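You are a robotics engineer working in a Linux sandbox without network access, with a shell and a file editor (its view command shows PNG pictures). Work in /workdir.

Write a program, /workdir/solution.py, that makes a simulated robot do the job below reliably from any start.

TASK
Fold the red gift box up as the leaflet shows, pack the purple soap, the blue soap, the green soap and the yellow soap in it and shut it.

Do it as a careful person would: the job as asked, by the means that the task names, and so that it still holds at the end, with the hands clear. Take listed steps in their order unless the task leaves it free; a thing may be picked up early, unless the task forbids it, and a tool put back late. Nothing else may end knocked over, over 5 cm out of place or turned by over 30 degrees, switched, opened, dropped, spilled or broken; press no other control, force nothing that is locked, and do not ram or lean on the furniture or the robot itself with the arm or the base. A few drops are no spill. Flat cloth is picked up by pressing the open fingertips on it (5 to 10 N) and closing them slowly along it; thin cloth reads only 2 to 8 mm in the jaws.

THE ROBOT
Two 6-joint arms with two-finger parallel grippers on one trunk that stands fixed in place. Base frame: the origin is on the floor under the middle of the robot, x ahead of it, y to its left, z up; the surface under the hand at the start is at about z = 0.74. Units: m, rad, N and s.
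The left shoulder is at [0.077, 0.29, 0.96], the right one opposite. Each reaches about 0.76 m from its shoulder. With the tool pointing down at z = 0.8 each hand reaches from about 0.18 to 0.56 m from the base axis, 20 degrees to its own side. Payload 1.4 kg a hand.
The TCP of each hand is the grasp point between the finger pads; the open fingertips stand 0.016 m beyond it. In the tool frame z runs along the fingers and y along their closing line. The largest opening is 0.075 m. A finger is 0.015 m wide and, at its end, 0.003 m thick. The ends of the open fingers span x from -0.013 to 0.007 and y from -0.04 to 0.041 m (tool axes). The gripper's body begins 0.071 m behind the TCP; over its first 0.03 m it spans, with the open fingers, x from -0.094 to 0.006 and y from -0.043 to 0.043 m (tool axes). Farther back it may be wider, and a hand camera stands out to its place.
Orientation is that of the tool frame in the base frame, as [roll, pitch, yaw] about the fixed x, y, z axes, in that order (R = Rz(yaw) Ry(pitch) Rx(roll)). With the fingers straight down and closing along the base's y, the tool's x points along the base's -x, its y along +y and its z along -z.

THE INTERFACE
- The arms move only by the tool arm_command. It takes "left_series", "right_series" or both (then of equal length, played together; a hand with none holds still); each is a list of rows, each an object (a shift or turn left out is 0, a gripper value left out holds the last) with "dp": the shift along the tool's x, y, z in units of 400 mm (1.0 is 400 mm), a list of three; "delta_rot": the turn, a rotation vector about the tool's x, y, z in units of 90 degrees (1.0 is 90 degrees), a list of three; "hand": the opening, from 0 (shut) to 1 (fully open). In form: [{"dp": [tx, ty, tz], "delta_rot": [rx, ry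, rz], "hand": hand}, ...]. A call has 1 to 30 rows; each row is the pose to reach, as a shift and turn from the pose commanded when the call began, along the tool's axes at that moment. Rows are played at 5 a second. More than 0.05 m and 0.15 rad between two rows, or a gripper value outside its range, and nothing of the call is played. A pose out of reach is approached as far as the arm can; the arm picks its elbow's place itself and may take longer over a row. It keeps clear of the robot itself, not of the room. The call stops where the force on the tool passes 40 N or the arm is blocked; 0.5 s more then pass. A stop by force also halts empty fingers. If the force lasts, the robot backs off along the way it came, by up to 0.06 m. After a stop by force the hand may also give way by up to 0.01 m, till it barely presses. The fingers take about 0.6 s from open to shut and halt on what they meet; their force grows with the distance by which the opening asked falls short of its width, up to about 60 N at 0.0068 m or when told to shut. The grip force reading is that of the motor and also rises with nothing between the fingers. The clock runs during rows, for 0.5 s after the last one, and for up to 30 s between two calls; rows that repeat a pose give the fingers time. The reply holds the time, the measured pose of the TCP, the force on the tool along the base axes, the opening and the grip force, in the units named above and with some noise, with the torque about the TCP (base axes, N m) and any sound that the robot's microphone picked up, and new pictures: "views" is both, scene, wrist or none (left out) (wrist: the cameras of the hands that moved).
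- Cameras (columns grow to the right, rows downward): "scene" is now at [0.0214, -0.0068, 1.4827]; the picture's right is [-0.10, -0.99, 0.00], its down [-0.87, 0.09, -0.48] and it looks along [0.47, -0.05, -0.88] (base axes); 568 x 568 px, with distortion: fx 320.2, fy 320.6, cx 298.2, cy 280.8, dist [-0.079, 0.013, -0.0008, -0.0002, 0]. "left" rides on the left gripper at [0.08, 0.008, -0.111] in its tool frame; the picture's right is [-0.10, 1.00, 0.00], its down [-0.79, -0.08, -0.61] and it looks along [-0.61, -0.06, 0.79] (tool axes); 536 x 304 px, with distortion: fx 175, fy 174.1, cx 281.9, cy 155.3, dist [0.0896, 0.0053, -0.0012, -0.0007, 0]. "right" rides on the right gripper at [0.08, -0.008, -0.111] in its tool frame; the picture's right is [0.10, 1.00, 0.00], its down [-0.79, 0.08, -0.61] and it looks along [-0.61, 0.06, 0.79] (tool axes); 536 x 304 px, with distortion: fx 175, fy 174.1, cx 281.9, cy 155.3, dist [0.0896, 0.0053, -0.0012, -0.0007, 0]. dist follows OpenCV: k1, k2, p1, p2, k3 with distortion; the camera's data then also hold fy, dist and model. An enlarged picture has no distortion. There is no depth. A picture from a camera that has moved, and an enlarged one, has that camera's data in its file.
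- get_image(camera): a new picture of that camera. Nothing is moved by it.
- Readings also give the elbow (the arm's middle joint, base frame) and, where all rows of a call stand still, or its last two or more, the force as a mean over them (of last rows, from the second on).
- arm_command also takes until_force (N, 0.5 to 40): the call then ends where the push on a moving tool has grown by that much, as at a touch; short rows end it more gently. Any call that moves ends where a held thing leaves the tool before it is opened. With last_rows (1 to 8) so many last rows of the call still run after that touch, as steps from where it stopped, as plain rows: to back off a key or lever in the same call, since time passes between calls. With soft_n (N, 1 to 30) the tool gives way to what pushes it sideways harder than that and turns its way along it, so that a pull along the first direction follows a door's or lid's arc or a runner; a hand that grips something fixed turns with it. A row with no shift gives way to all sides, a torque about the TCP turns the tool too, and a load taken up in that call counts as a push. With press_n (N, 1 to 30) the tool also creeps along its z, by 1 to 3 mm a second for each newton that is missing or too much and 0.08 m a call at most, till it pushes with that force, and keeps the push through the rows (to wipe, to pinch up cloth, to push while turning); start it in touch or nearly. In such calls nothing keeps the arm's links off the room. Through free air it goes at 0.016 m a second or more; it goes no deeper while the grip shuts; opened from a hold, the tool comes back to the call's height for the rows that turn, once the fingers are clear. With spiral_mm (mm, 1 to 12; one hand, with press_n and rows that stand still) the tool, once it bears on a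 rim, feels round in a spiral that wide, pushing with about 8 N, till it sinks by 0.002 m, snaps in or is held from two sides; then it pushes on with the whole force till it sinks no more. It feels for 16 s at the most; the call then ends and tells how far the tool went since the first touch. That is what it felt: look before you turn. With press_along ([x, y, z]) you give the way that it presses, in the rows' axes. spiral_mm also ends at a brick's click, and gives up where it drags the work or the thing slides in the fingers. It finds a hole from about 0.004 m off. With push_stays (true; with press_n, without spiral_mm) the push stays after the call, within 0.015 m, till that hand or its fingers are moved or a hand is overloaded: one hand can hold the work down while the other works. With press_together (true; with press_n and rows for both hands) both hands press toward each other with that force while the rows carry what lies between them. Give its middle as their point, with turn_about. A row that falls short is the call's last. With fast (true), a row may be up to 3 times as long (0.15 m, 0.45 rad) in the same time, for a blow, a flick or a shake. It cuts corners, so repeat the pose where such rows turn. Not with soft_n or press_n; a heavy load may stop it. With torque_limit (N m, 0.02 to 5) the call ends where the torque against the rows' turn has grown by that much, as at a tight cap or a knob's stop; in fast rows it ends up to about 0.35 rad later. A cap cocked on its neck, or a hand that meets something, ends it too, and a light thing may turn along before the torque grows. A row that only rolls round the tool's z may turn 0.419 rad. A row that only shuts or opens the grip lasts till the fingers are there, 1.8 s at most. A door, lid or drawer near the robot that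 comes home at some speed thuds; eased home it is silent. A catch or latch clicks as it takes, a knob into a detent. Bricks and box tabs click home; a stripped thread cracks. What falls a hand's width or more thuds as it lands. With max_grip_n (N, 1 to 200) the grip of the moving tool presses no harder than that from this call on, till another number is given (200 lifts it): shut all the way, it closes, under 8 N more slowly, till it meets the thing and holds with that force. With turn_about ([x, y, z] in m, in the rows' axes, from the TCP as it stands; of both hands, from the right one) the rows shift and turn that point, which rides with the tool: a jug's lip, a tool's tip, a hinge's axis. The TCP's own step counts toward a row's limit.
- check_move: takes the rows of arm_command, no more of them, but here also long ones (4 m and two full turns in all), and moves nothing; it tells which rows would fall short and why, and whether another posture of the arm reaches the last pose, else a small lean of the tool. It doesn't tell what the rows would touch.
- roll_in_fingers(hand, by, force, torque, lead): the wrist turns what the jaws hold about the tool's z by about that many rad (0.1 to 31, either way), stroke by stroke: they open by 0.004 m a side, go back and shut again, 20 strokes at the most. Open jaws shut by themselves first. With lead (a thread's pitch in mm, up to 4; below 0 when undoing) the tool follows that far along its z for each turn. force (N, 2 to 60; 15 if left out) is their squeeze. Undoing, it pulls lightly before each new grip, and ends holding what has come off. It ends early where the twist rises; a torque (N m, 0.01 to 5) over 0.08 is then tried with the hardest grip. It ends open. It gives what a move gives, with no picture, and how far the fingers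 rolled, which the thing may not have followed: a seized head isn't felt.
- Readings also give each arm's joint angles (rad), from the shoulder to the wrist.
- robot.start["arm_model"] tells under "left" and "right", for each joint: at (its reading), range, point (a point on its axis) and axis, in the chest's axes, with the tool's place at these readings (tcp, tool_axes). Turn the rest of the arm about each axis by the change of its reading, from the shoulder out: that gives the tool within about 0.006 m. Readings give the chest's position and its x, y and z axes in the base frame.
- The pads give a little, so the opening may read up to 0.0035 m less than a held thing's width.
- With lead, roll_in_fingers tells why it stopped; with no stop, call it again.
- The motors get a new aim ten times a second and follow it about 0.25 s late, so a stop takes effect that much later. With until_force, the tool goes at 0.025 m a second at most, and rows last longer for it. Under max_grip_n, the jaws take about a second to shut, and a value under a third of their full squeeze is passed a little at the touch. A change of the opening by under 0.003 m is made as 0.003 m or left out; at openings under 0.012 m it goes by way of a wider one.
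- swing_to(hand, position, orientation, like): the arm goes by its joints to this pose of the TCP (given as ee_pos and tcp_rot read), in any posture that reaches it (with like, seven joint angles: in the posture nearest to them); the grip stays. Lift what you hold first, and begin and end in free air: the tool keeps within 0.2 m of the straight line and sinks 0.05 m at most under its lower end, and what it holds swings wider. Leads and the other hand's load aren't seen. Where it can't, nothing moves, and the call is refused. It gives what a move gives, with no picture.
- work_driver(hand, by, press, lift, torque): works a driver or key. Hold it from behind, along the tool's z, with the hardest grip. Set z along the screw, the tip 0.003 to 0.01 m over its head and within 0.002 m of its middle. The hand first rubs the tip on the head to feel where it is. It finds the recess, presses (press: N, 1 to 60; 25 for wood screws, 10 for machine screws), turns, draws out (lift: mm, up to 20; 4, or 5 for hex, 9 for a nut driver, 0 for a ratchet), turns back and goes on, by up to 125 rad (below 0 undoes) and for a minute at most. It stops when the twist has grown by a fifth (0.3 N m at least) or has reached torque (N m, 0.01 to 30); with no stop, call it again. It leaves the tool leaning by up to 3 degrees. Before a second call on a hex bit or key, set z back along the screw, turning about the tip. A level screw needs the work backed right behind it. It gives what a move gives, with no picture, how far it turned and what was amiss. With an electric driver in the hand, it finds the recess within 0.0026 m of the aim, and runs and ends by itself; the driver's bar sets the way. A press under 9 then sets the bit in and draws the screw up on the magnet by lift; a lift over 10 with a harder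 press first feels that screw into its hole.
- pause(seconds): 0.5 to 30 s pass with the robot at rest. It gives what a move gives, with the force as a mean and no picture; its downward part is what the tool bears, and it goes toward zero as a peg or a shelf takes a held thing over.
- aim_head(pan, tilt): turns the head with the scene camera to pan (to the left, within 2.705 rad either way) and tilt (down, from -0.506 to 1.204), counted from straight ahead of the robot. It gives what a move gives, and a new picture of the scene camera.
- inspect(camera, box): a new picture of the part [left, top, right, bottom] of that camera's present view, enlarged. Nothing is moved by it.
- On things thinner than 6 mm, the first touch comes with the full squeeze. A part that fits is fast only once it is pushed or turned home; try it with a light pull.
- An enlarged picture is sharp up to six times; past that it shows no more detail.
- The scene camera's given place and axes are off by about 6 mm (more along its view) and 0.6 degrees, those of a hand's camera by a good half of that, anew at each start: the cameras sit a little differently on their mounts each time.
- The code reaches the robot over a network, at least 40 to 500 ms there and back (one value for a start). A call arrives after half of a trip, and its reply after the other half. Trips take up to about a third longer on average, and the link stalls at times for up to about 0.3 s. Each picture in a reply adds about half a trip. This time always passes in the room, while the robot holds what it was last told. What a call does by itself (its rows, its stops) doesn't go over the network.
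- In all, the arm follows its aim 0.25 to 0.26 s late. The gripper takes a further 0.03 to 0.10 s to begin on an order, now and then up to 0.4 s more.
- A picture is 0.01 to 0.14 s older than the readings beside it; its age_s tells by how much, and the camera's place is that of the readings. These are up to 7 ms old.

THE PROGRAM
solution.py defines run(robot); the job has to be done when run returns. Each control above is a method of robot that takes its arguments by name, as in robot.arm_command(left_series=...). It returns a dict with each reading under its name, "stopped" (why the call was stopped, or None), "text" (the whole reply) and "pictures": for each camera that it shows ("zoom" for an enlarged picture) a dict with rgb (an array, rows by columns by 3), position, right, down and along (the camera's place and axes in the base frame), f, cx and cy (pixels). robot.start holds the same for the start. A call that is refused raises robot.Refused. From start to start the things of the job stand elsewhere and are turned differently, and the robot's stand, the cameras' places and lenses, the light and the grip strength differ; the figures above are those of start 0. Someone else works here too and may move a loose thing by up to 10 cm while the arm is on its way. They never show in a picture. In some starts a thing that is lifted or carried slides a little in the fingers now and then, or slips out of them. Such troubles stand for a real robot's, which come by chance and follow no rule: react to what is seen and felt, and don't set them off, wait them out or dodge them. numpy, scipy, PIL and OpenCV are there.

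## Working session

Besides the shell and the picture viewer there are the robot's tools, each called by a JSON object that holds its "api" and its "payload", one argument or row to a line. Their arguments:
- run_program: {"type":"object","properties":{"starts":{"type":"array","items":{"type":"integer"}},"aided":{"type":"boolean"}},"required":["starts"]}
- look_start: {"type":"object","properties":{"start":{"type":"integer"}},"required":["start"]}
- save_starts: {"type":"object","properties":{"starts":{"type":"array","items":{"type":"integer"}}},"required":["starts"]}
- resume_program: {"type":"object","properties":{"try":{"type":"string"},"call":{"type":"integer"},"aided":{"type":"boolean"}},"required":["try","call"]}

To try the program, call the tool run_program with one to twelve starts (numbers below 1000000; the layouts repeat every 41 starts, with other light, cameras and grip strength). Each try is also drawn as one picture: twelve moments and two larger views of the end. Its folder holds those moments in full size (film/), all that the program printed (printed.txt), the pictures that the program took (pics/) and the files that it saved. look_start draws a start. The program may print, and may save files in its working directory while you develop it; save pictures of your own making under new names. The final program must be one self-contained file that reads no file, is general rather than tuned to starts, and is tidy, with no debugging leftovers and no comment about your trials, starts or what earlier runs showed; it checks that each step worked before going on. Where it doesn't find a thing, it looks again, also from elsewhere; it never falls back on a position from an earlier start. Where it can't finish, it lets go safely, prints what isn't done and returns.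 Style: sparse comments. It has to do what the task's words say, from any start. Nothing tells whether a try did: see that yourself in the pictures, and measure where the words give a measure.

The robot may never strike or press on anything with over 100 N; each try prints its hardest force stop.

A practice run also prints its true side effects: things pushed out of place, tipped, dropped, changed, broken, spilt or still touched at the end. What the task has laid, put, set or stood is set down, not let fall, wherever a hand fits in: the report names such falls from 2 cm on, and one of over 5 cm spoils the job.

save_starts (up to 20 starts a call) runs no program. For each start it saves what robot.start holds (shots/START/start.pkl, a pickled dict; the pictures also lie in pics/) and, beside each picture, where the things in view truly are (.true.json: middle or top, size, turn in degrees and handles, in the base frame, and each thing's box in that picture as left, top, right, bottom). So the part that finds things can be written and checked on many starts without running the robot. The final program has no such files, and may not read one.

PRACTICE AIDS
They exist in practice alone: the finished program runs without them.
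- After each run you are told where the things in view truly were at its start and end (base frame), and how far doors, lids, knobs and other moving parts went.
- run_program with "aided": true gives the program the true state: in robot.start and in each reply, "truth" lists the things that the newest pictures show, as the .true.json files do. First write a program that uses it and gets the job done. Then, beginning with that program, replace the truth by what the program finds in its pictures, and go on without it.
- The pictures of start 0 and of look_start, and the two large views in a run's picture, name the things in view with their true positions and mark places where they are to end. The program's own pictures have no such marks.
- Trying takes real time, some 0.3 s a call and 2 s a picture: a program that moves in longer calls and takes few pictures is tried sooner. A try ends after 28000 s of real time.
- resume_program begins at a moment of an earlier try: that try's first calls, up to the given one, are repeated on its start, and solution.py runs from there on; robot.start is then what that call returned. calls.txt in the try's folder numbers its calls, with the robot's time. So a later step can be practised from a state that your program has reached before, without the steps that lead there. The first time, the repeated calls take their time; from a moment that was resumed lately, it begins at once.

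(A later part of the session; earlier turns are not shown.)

```bash
cd /workdir; ls; ls src dev; wc -l src/*.py; cat src/a_math.py src/b_arm.py
```

```text
__pycache__
ck.pkl
dev
mk.sh
old
pics
runs
shots
solution.py
src
start0
dev:
L.py
S.py
ck.py
dry.py
e1.py
e10.py
e2.py
e3.py
e4.py
e5.py
e6.py
e7.py
e8.py
e9.py
kin.py
lay.pkl
lay.py
lib0.py
lib1.py
mont.py
p1.py
p10.py
p11.py
p12.py
p13.py
p14.py
p15.py
p16.py
p17.py
p18.py
p19.py
p2.py
p20.py
p3.py
p4.py
p5.py
p6.py
p7.py
p8.py
p9.py
probe.pkl
t1.py
t10.py
t11.py
t12.py
t13.py
t14.py
t15.py
t16.py
t17.py
t2.py
t20.py
t3.py
t4.py
t5.py
t6.py
t7.py
t8.py
u.py
vis0.py
x0.py
x1.py
x2.py

src:
a_math.py
b_arm.py
c_box.py
d_room.py
e_camera.py
f_see.py
g_rig.py
h_strokes.py
   86 src/a_math.py
  152 src/b_arm.py
   85 src/c_box.py
   97 src/d_room.py
   50 src/e_camera.py
  196 src/f_see.py
  128 src/g_rig.py
  379 src/h_strokes.py
 1173 total
import itertools
import re
from functools import cached_property

import cv2
import numpy as np
from scipy.ndimage import map_coordinates
from scipy.optimize import least_squares
from scipy.spatial.transform import Rotation

MM, DEG = 0.001, np.pi / 180
EX, EY, UP = np.eye(3)
TABLE = 0.74


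class Failed(Exception):
    pass


def unit(v):
    v = np.asarray(v, float)
    return v / np.linalg.norm(v, axis=-1, keepdims=True)


def dot(a, b):
    return (a * b).sum(-1)


def turn(w):
    w = np.asarray(w, float)
    return Rotation.from_rotvec(w.reshape(-1, 3)).as_matrix().reshape(w.shape + (3,))


def rotvec(R):
    return Rotation.from_matrix(R[..., :3, :3]).as_rotvec()


def pose(p=(0, 0, 0), R=np.eye(3)):
    p, R = np.asarray(p, float), np.asarray(R, float)
    T = np.zeros(np.broadcast_shapes(p.shape[:-1], R.shape[:-2]) + (4, 4))
    T[..., :3, :3], T[..., :3, 3], T[..., 3, 3] = R, p, 1
    return T


def inv(T):
    R = np.swapaxes(T[..., :3, :3], -1, -2)
    return pose(-(R @ T[..., :3, 3:])[..., 0], R)


def apply(T, P):
    return np.asarray(P, float) @ T[:3, :3].T + T[:3, 3]


def shifted(T, d):
    return pose(T[..., :3, 3] + d, T[..., :3, :3])


def backed(T, d):
    return shifted(T, -d * T[..., :3, 2])


def frame(z, x):
    z = unit(z)
    x = unit(x - z * dot(np.asarray(x, float), z)[..., None])
    return np.stack([x, np.cross(z, x), z + 0 * x], -1)


def gap(A, B):
    """Shift and turn (world axes) that lead from A to B."""
    return np.r_[B[:3, 3] - A[:3, 3], rotvec(B[:3, :3] @ A[:3, :3].T)]


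def nudged(T, d):
    return pose(T[:3, 3] + d[:3], turn(d[3:]) @ T[:3, :3])


def between(A, B, step=0.04, swing=0.13):
    d = gap(A, B)
    n = max(1, int(np.ceil(max(np.linalg.norm(d[:3]) / step, np.linalg.norm(d[3:]) / swing))))
    return [nudged(A, d * i / n) for i in range(1, n + 1)]


def wrap(a, period=2 * np.pi):
    return (a + period / 2) % period - period / 2


# A hand's pose is that of the point between its fingertips.
SIDE = {"left": 1.0, "right": -1.0}
OTHER = {"left": "right", "right": "left"}
TIP = pose([-0.003, 0, 0.016])
WRIST = np.array([-0.0408, 0, -0.1824])
LOW = np.array([-2.583, -1.536, 0.035, -1.536, 0.035, -2.059])
HIGH = np.array([3.019, 2.059, 3.054, 1.536, 3.107, 2.059])
UPPER, FORE, NECK, KINK, JAWS = 0.264, 0.2522, 0.074, 0.2402, 0.075
STIFFNESS = np.array([280, 320, 260, 13.5, 13, 10.0])

# Spheres (x, y, z, radius) that fill a finger and the rest of the hand.
FINGER = MM * np.array([
    [5, 1.5, -2, 2], [-5, 1.5, -2, 2], [5, 3, -15, 3], [-6, 3, -15, 3], [-18, 3, -15, 3], [3, 6, -30, 6],
    [-14, 5, -30, 5], [-31, 5, -30, 5], [0, 11, -48, 9], [-25, 10, -48, 9], [-48, 8, -48, 8],
    [-2, 16, -66, 11], [-30, 16, -66, 11], [-58, 14, -66, 11], [-80, 12, -75, 11]])
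PALM = MM * np.array([[x, y, -100, 18] for x in (-6, -41, -76) for y in (-28, 0, 28)]
                     + [[-41, 0, -135, 36], [83, 0, -127, 17], [55, 0, -135, 8], [28, 0, -140, 8]])
LINK_RADII = MM * np.array([40, 36, 30, 36, 46, 38, 38, 40, 42, 48, 44, 44, 44, 60])
N_FINGERS = 2 * len(FINGER)
N_HAND = N_FINGERS + len(PALM)
RADII = np.r_[FINGER[:, 3], FINGER[:, 3], PALM[:, 3], LINK_RADII]
ENDS = np.flatnonzero(np.tile(FINGER[:, 2] > -0.02, 2))


def links(hand, q):
    """The hand's pose and the places of shoulder, elbow, fourth joint and wrist."""
    s = SIDE[hand]
    q = np.asarray(q, float)
    a, b, c, d, e, f = (q[..., i, None] for i in range(6))
    out = np.cos(a) * EX - s * np.sin(a) * EY
    across = np.cross(UP, out)

    def bent(angle):
        return out * np.sin(angle) + UP * np.cos(angle)

    shoulder = [0.06, 0.3 * s, 0.96] + 0.02 * out
    elbow = shoulder + UPPER * bent(b)
    fourth = elbow + FORE * bent(b + c - KINK)
    u = bent(b + c + d)
    wrist = fourth + NECK * u
    z = u * np.sin(e) - s * across * np.cos(e)
    x = np.cross(across, u)
    x = x * np.cos(f) - s * np.cross(z, x) * np.sin(f)
    R = np.stack([x, np.cross(z, x), z], -1)
    return pose(wrist - R @ WRIST, R), shoulder, elbow, fourth, wrist


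def joints(hand, T):
    s = SIDE[hand]
    R = T[..., :3, :3]
    d = T[..., :3, 3] + R @ WRIST - [0.06, 0.3 * s, 0.96]
    out = unit(d * [1, 1, 0])
    across, x, z = np.cross(UP, out), R[..., 0], R[..., 2]
    pitch = np.arctan2(dot(z, out), z[..., 2]) % (2 * np.pi)
    u = out * np.sin(pitch)[..., None] + UP * np.cos(pitch)[..., None]
    x0 = np.cross(across, u)
    e = d - NECK * u - 0.02 * out
    reach = np.linalg.norm(e, axis=-1)
    bend = np.arccos(np.clip((reach ** 2 - UPPER ** 2 - FORE ** 2) / (2 * UPPER * FORE), -1, 1))
    second = np.arctan2(dot(e, out), e[..., 2]) - np.arctan2(FORE * np.sin(bend), UPPER + FORE * np.cos(bend))
    return np.stack([-s * np.arctan2(out[..., 1], out[..., 0]), second, bend + KINK, pitch - second - bend - KINK,
                     np.pi / 2 + s * np.arcsin(np.clip(dot(z, across), -1, 1)),
                     -s * np.arctan2(dot(np.cross(x0, x), z), dot(x0, x))], -1)


def leeway(q):
    """How far a posture is from the joints' limits and from full stretch, in about millimetres."""
    room = np.minimum(q - LOW - [0, 0, 0, 0, 0.2, 0], HIGH - q - [0, 0, 0, 0, 0.2, 0]).min(-1)
    reach = np.sqrt(UPPER ** 2 + FORE ** 2 + 2 * UPPER * FORE * np.cos(np.maximum(q[..., 2] - KINK, 0)))
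    return np.minimum(room * 80, (UPPER + FORE - 0.007 - reach) * 640)


def give(hand, q, load):
    """How far the soft joints yield when the fingertips exert this force and torque."""
    T, shoulder, elbow, fourth, wrist = links(hand, q)
    s = SIDE[hand]
    foot = np.array([0.06, 0.3 * s, 0.96])
    across = np.cross(UP, unit(shoulder - foot))
    axes = -s * UP, across, across, across, s * np.cross(unit(wrist - fourth), across), -s * T[..., :3, 2]
    return np.stack([dot(axis, np.cross(T[..., :3, 3] - point, load[..., :3]) + load[..., 3:])
                     for axis, point in zip(axes, (foot, shoulder, elbow, fourth, wrist, wrist))], -1) / STIFFNESS


def hand_spheres(T, opening):
    sideways = np.r_[np.ones(len(FINGER)), -np.ones(len(FINGER)), np.zeros(len(PALM))][:, None] * EY
    P = np.r_[FINGER[:, :3], FINGER[:, :3] * [1, -1, 1], PALM[:, :3]]
    P = P + sideways * np.asarray(opening)[..., None, None] / 2
    return P @ np.swapaxes(T[..., :3, :3], -1, -2) + T[..., None, :3, 3]


def spheres(hand, q, opening):
    T, shoulder, elbow, fourth, wrist = links(hand, q)
    motor = unit(np.cross(wrist - fourth, np.cross(UP, shoulder - [0.06, 0.3 * SIDE[hand], 0])))
    arm = [wrist + 0.078 * motor, wrist + 0.04 * motor, wrist, (wrist + fourth) / 2]
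    arm += [fourth + (elbow - fourth) * t for t in (0, 0.2, 0.4, 0.6, 0.8)]
    arm += [elbow + (shoulder - elbow) * t for t in (0, 0.25, 0.5, 0.75, 1)]
    return np.concatenate([hand_spheres(T, opening), np.stack(arm, -2)], -2)


class Arm:
    """Where an arm truly is for its readings; learnt from what its camera sees."""
    SPREAD = np.r_[0.02, 0.02, 0.02, 0.05, 0.04, 0.04, [0.003] * 3, [0.007] * 3, 0.008, 0.008, 0.003]

    def __init__(self, hand, start):
        self.hand = hand
        self.errors = np.zeros(len(self.SPREAD))
        self.mount = inv(self.read(start)) @ camera_pose(start["pictures"][hand])
        self.views = []

    def read(self, reply):
        R = Rotation.from_euler("xyz", reply[self.hand + "_tcp_rot"]).as_matrix()
        return pose(reply[self.hand + "_ee_pos"], R) @ TIP

    def slack(self, q, errors):
        pitch = q[..., 1:4].sum(-1, keepdims=True)
        return errors[:6] + np.sin(pitch) * [0, 0, 0.003, 0.012, 0, 0]

    def true(self, T, errors=None):
        errors = self.errors if errors is None else errors
        q = joints(self.hand, T)
        off = T[..., :3, 3] - links(self.hand, q)[0][..., :3, 3]
        return shifted(links(self.hand, q + self.slack(q, errors))[0], errors[12:15] + off)

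    def solve(self, T):
        return joints(self.hand, shifted(T, -self.errors[12:15]))

    def asked(self, q):
        return q - self.slack(q, self.errors)

    def order(self, T):
        return links(self.hand, self.asked(self.solve(T)))[0]

    def at(self, q):
        return shifted(links(self.hand, q)[0], self.errors[12:15])

    def camera(self, T, errors=None):
        errors = self.errors if errors is None else errors
        return self.true(T, errors) @ nudged(self.mount, errors[6:12])

    def learn(self, reading, seen):
        self.views.append((reading, seen))
        readings, seen = (np.array(v) for v in zip(*self.views))
        tip = inv(self.mount)

        def misfit(errors):
            A, B = self.camera(readings, errors) @ tip, seen @ tip
            turned = rotvec(A[:, :3, :3] @ np.swapaxes(B[:, :3, :3], 1, 2))
            return np.r_[(A - B)[:, :3, 3].ravel() / 0.0013, turned.ravel() / 0.005, errors / self.SPREAD]

        self.errors = least_squares(misfit, self.errors, loss="soft_l1", f_scale=2, x_scale=self.SPREAD).x
```

```bash
cd /workdir; cat src/c_box.py src/d_room.py
```

```text
# The blank in mm: x to its right side, y to the lid. Each panel has a parent, the middle of its crease,
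# the way from there to its free edge, and an outline.
def mirrored(half):
    return half + [(-x, y) for x, y in half[::-1]]


PANELS = {
    "base": (None, (0, 0), (1, 0), mirrored([(91.5, -86.5), (91.5, 86.5)])),
    "front": ("base", (0, -86.5), (0, -1), mirrored([(91.5, -86.5), (91.5, -134.6)])),
    "rim": ("front", (0, -134.6), (0, -1), mirrored([(88.5, -134.6), (88.5, -141.4)])),
    "inner": ("rim", (0, -141.4), (0, -1),
              mirrored([(88.5, -141.4), (85.5, -186), (68, -186), (66, -189), (34, -189), (32, -186)])),
    "back": ("base", (0, 86.5), (0, 1), mirrored([(91.5, 86.5), (91.5, 134.5)])),
    "lid": ("back", (0, 134.5), (0, 1), mirrored([(87, 134.5), (87, 297.7)])),
    "flap": ("lid", (0, 297.7), (0, 1), mirrored([(82, 297.7), (71, 336.5)]))}
for _mark, _s in (("+", 1), ("-", -1)):
    for _name, _parent, _crease, _way, _outline in (
            ("side", "base", (91.5, 0), (1, 0), [(91.5, -83.2), (139.7, -83.2), (139.7, 83.2), (91.5, 83.2)]),
            ("front ear", "side" + _mark, (116, -83.2), (0, -1),
             [(94.5, -83.2), (94.5, -141.7), (129, -141.7), (138, -123), (138, -83.2)]),
            ("back ear", "side" + _mark, (116, 83.2), (0, 1),
             [(94.5, 83.2), (94.5, 137.3), (128, 137.3), (138, 119), (138, 83.2)]),
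            ("wing", "lid", (87, 216), (1, 0),
             [(87, 141), (96, 146), (106, 153), (116, 166), (127, 184), (127, 276), (87, 290)])):
        PANELS[_name + _mark] = (_parent, (_s * _crease[0], _crease[1]), (_s * _way[0], _way[1]),
                                 [(_s * x, y) for x, y in _outline])
HALF_CARD = 1.5 * MM
FLAT, OUTLINE, EXTENT = {}, {}, {}
for _name, (_parent, _crease, _way, _outline) in PANELS.items():
    FLAT[_name] = pose(MM * np.r_[_crease, 0], frame(UP, np.r_[_way, 0.0]))
    _P = apply(inv(FLAT[_name]), MM * np.c_[_outline, np.zeros(len(_outline))])
    OUTLINE[_name] = _P if np.cross(_P, np.roll(_P, -1, 0))[:, 2].sum() > 0 else _P[::-1]
    EXTENT[_name] = pose((_P.max(0) + _P.min(0)) / 2), (_P.max(0) - _P.min(0)) / 2 + HALF_CARD * UP
CREASES = [name for name in PANELS if name != "base"]
JOINT = {name: inv(FLAT[PANELS[name][0]]) @ FLAT[name] for name in CREASES}


def hinge(degrees):
    c, s = np.cos(degrees * DEG), np.sin(degrees * DEG)
    return np.array([[c, 0, -s, 0], [0, 1, 0, 0], [s, 0, c, 0], [0, 0, 0, 1]])


def lying(x, y, yaw):
    return pose([x, y, TABLE + HALF_CARD], turn([0, 0, yaw]))


HOME = lying(0, 0, 0)


class Box:
    """The base's pose and each crease's angle in degrees."""

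    def __init__(self, T, angles=None):
        self.T = T
        self.angles = dict(angles or dict.fromkeys(CREASES, 0.0))

    def but(self, angles=(), T=None):
        return Box(self.T if T is None else T, {**self.angles, **dict(angles)})

    @cached_property
    def frames(self):
        F = {"base": self.T}
        for name in CREASES:
            F[name] = F[PANELS[name][0]] @ JOINT[name] @ hinge(self.angles[name])
        return F

    def point(self, x, y, z):
        return apply(self.T, MM * np.array([x, y, z - 1.5]))

    def blocks(self, without=()):
        return [(F @ EXTENT[name][0], EXTENT[name][1]) for name, F in self.frames.items() if name not in without]

    def corners(self):
        return np.concatenate([apply(F, OUTLINE[name]) for name, F in self.frames.items()])

    @property
    def place(self):
        """The move along the table that takes a box from HOME to here."""
        return self.T @ inv(HOME)

    @property
    def yaw(self):
        return np.arctan2(self.T[1, 0], self.T[0, 0])


SOAP = MM * np.array([68, 44, 21])
TOP = pose([0, 0, TABLE - 0.1]), np.array([2, 2, 0.1])
ROBOT_BLOCKS = [(pose([0.054, 0, 0.815]), np.array([0.114, 0.41, 0.042])),
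                (pose([0, 0, 0.8]), np.array([0.045, 0.045, 0.75]))]
ROBOT_BLOCKS += [(pose([0.06, y, 0.9]), np.array([0.05, 0.05, 0.06])) for y in (-0.3, 0.3)]


def distances(P, blocks):
    """Signed distance of each point to the nearest block."""
    points = P.reshape(-1, 3).T
    near = np.ones(points.shape[1])
    for T, half in blocks:
        x, y, z = np.abs(T[:3, :3].T @ points - (T[:3, 3] @ T[:3, :3])[:, None]) - half[:, None]
        outside = np.sqrt(np.maximum(x, 0) ** 2 + np.maximum(y, 0) ** 2 + np.maximum(z, 0) ** 2)
        near = np.minimum(near, outside + np.minimum(np.maximum(np.maximum(x, y), z), 0))
    return near.reshape(P.shape[:-1])


def apart(P, radii, Q, others):
    d = dot(P, P)[..., None] + dot(Q, Q)[..., None, :] - 2 * P @ np.swapaxes(Q, -1, -2)
    return (np.sqrt(np.maximum(d, 0)) - radii[:, None] - others).min((-1, -2))


def off_things(P, blocks, touching):
    """Room between a hand or arm and these blocks. With touching, the fingertips may meet them."""
    spare = distances(P, blocks) - RADII[:P.shape[-2]]
    spare[..., N_FINGERS:] -= 0.006
    if touching:
        spare[..., ENDS] = 1
    return spare.min(-1)


def off_itself(P):
    body = (distances(P[..., :-4, :], ROBOT_BLOCKS) - RADII[:-4] - 0.006).min(-1)
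    return np.minimum(body, apart(P[..., :N_HAND, :], RADII[:N_HAND], P[..., -7:, :], RADII[-7:]) - 0.005)


def off_arm(P, other):
    return apart(P, RADII, other, RADII) - 0.008


class Room:
    """What the arms have to keep clear of. The edge's x axis points onto the table."""

    def __init__(self):
        self.edge = None
        self.fixtures = []
        self.soaps = {}

    def depth(self, P):
        return apply(inv(self.edge), P)[..., 0]

    def soap_blocks(self, without=()):
        return [(T, SOAP / 2) for name, T in self.soaps.items() if name not in without]

    def off_fixtures(self, P):
        return (distances(P, self.fixtures) - RADII - 0.015).min(-1)

    def clearance(self, P, box=None, other=None, without=(), touching=False):
        things = [TOP] + (box.blocks(without) if box else []) + self.soap_blocks(without)
        spare = np.minimum.reduce([off_things(P, things, touching), self.off_fixtures(P), off_itself(P)])
        return spare if other is None else np.minimum(spare, off_arm(P, other))


def find_way(start, goal, spare, margin, rng):
    """A list of postures from start to goal between which nothing is in the way, or None."""
    margin = min(margin, spare(np.array([start, goal])).min() - 0.001)

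    def free(a, b):
        steps = int(np.abs((b - a) * [1, 1, 0.7, 0.6, 0.5, 0.3]).max() / 0.02) + 2
        return (spare(np.linspace(a, b, steps)) > margin).all()

    low = np.maximum(np.minimum(start, goal) - 0.7, LOW + 0.1)
    high = np.minimum(np.maximum(start, goal) + 0.7, HIGH - 0.1)
    low[2], low[4], high[4] = max(low[2], 0.6), max(low[4], 0.35), min(high[4], 2.8)
    if free(start, goal):
        return [start, goal]
    trees = [[[start]], [[goal]]]
    for attempt in range(500):
        mine, theirs = trees[attempt % 2], trees[1 - attempt % 2]
        aim = rng.uniform(low, high)
        way = min(mine, key=lambda w: np.linalg.norm(w[-1] - aim))
        aim = way[-1] + (aim - way[-1]) * min(1, rng.uniform(0.2, 0.8) / np.linalg.norm(aim - way[-1]))
        if not free(way[-1], aim):
            continue
        mine.append(way + [aim])
        back = min(theirs, key=lambda w: np.linalg.norm(w[-1] - aim))
        if free(aim, back[-1]):
            way = (way + [aim] + back[::-1])[::-1 if attempt % 2 else 1]
            short = way[:1]
            while len(way) > 1:
                way = way[next(i for i in range(len(way) - 1, 0, -1) if i == 1 or free(way[0], way[i])):]
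                short.append(way[0])
            return short
    return None
```

```bash
cd /workdir; cat src/g_rig.py src/e_camera.py
```

```text
class Rig:
    """Moves the hands to true poses and keeps them clear of the room."""

    def __init__(self, robot):
        self.robot, self.reply = robot, robot.start
        self.arm = {hand: Arm(hand, robot.start) for hand in SIDE}
        self.asked = {hand: self.arm[hand].read(robot.start) for hand in SIDE}
        self.opening = {hand: robot.start[hand + "_opening"] for hand in SIDE}
        self.room, self.box = Room(), None
        self.rng = np.random.default_rng(0)

    def call(self, name, **arguments):
        reply = getattr(self.robot, name)(**arguments)
        if "left_ee_pos" in reply:
            self.reply = reply
        return reply

    def where(self, hand):
        return self.arm[hand].true(self.arm[hand].read(self.reply))

    def aim(self, hand):
        return self.arm[hand].true(self.asked[hand])

    def posture(self, hand):
        return self.arm[hand].solve(self.where(hand))

    def width(self, hand):
        return self.reply[hand + "_opening"]

    def body(self, hand):
        return spheres(hand, self.posture(hand), self.width(hand))

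    def balls(self):
        return np.concatenate([np.c_[self.body(hand), RADII] for hand in SIDE])

    def loaded(self, hand, T, force, torque=(0, 0, 0)):
        """The pose to ask for so that the soft arm, standing at T, exerts this force and torque."""
        q = self.arm[hand].solve(T)
        return self.arm[hand].at(q + give(hand, q, np.r_[force, torque]))

    def rows(self, hand, steps):
        start, out = self.asked[hand] @ inv(TIP), []
        for T, opening in steps:
            step = inv(start) @ T @ inv(TIP)
            out.append({"dp": (step[:3, 3] / 0.4).tolist(), "delta_rot": (rotvec(step) / (np.pi / 2)).tolist(),
                        "hand": float(np.clip(opening / JAWS, 0, 1))})
        return out

    def play(self, paths, **options):
        """Plays lists of poses, or of (pose, opening), for one hand or both. Tells whether all went through."""
        steps = {hand: [(self.asked[hand], self.opening[hand])] for hand in paths}
        for row in zip(*paths.values()):
            goals = {hand: item if isinstance(item, tuple) else (item, steps[hand][-1][1])
                     for hand, item in zip(paths, row)}
            ways = {hand: gap(steps[hand][-1][0], self.arm[hand].order(T)) for hand, (T, _) in goals.items()}
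            n = int(max(max(np.linalg.norm(d[:3]) / 0.046, np.linalg.norm(d[3:]) / 0.145) for d in ways.values())) + 1
            for hand, d in ways.items():
                steps[hand] += [(nudged(steps[hand][-1][0], d * (i + 1) / n), goals[hand][1]) for i in range(n)]
        first, tries = 1, 0
        while first < max(map(len, steps.values())):
            part = {hand: steps[hand][first:first + 30] for hand in paths}
            leads = {hand: between(self.asked[hand], part[hand][0][0], 0.047, 0.147) for hand in paths}
            extra = max(map(len, leads.values())) - 1
            for hand in paths:
                lead = [leads[hand][min(i, len(leads[hand]) - 1)] for i in range(extra)]
                part[hand] = ([(T, part[hand][0][1]) for T in lead] + part[hand])[:30]
            reply = self.call("arm_command", **{h + "_series": self.rows(h, part[h]) for h in paths}, **options)
            cut = reply["stopped"] or "out of reach" in reply["text"] or "now the measured" in reply["text"]
            for hand in paths:
                self.asked[hand], self.opening[hand] = part[hand][-1]
                if cut:
                    self.asked[hand] = self.arm[hand].read(reply)
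            slip = re.search(r"row (\d+) [^\n]*held thing left", reply["text"])
            if slip and tries < 4:
                first, tries = first + max(0, int(slip[1]) - 1 - extra), tries + 1
            elif cut:
                return False
            else:
                first += 30 - extra
        return True

    def move(self, hand, T, opening=None, step=0.04, rest=0, **options):
        opening = self.opening[hand] if opening is None else opening
        path = between(self.aim(hand), T, step, min(step * 5, 0.14)) + [T] * rest
        return self.play({hand: [(T, opening) for T in path]}, **options)

    def merit(self, hand, poses, opening, box=None, alone=False, without=(), touching=False):
        """Millimetres of room to spare for each pose."""
        q = self.arm[hand].solve(poses)
        merit = leeway(self.arm[hand].asked(q))
        able = merit > 0
        other = None if alone else self.body(OTHER[hand])
        spare = self.room.clearance(spheres(hand, q[able], opening), box or self.box, other, without, touching)
        merit[able] = np.minimum(merit[able], spare / MM)
        return merit

    def travel(self, hand, T, opening=None, **options):
        opening = self.opening[hand] if opening is None else opening
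        arm, other = self.arm[hand], self.body(OTHER[hand])
        widest = max(opening, self.width(hand))
        start, goal = arm.solve(self.aim(hand)), arm.solve(T)

        def spare(q):
            return self.room.clearance(spheres(hand, q, widest), self.box, other)

        for margin in (0.02, 0.008, 0.0):
            way = find_way(start, goal, spare, margin, self.rng)
            if way:
                break
        else:
            raise Failed(f"there is no clear way for the {hand} hand")
        path = []
        for a, b in zip(way, way[1:]):
            poses = arm.at(np.linspace(a, b, 80))
            last = poses[0]
            for this, following in zip(poses, poses[1:]):
                d = gap(last, following)
                if np.linalg.norm(d[:3]) > 0.045 or np.linalg.norm(d[3:]) > 0.14:
                    path.append(this)
                    last = this
            path.append(poses[-1])
        return self.play({hand: [(T, opening) for T in path]}, **options)

    def look(self, camera):
        picture = self.call("get_image", camera=camera)["pictures"][camera]
        return picture


def camera_pose(picture):
    R = Rotation.from_matrix(np.c_[picture["right"], picture["down"], picture["along"]]).as_matrix()
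    return pose(picture["position"], R)


class View:
    """A picture with the pose that its camera is believed to have."""

    def __init__(self, picture, T, white=None):
        self.T = T
        self.f = np.array([picture["f"], picture.get("fy", picture["f"])])
        self.centre = np.array([picture["cx"], picture["cy"]])
        self.dist = np.zeros(5) if picture.get("dist") is None else np.array(picture["dist"], float)
        self.rgb = cv2.GaussianBlur(picture["rgb"].astype(np.float32), (0, 0), 0.7) + 4
        self.size = np.array(self.rgb.shape[1::-1])
        self.white = self.neutral() if white is None else white
        self.rgb /= self.white

    def neutral(self):
        """The colour of the walls and the floor, which are grey."""
        pixels = self.rgb[::4, ::4].reshape(-1, 3)
        pixels = pixels[(pixels.sum(1) > np.percentile(pixels.sum(1), 50)) & (pixels.max(1) < 254)]
        tint = np.log(pixels / pixels[:, 1:2])
        middle = np.median(tint, 0)
        return np.exp(np.median(tint[np.abs(tint - middle).max(1) < 0.08], 0)).astype(np.float32)

    def project(self, P, T=None):
        T = self.T if T is None else T
        local = (np.asarray(P, float) - T[:3, 3]) @ T[:3, :3]
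        x, y = np.moveaxis(local[..., :2] / np.maximum(local[..., 2:], 1e-3), -1, 0)
        k1, k2, p1, p2, k3 = self.dist
        r2 = np.minimum(x * x + y * y, 4)
        s = 1 + r2 * (k1 + r2 * (k2 + r2 * k3))
        return np.stack([x * s + 2 * p1 * x * y + p2 * (r2 + 2 * x * x),
                         y * s + p1 * (r2 + 2 * y * y) + 2 * p2 * x * y], -1) * self.f + self.centre

    def on_plane(self, pixels, z):
        xy = (np.asarray(pixels, float).reshape(-1, 1, 2) - self.centre) / self.f
        xy = cv2.undistortPoints(xy, np.eye(3), self.dist)[:, 0]
        rays = np.c_[xy, np.ones(len(xy))] @ self.T[:3, :3].T
        return self.T[:3, 3] + rays * ((z - self.T[2, 3]) / np.minimum(rays[:, 2:], -1e-3))

    def inside(self, pixels, border=2):
        return ((pixels > border) & (pixels < self.size - 1 - border)).all(-1)

    def sample(self, pixels):
        where = [pixels[..., 1], pixels[..., 0]]
        return np.stack([map_coordinates(self.rgb[..., i], where, order=1, mode="nearest") for i in range(3)], -1)
```

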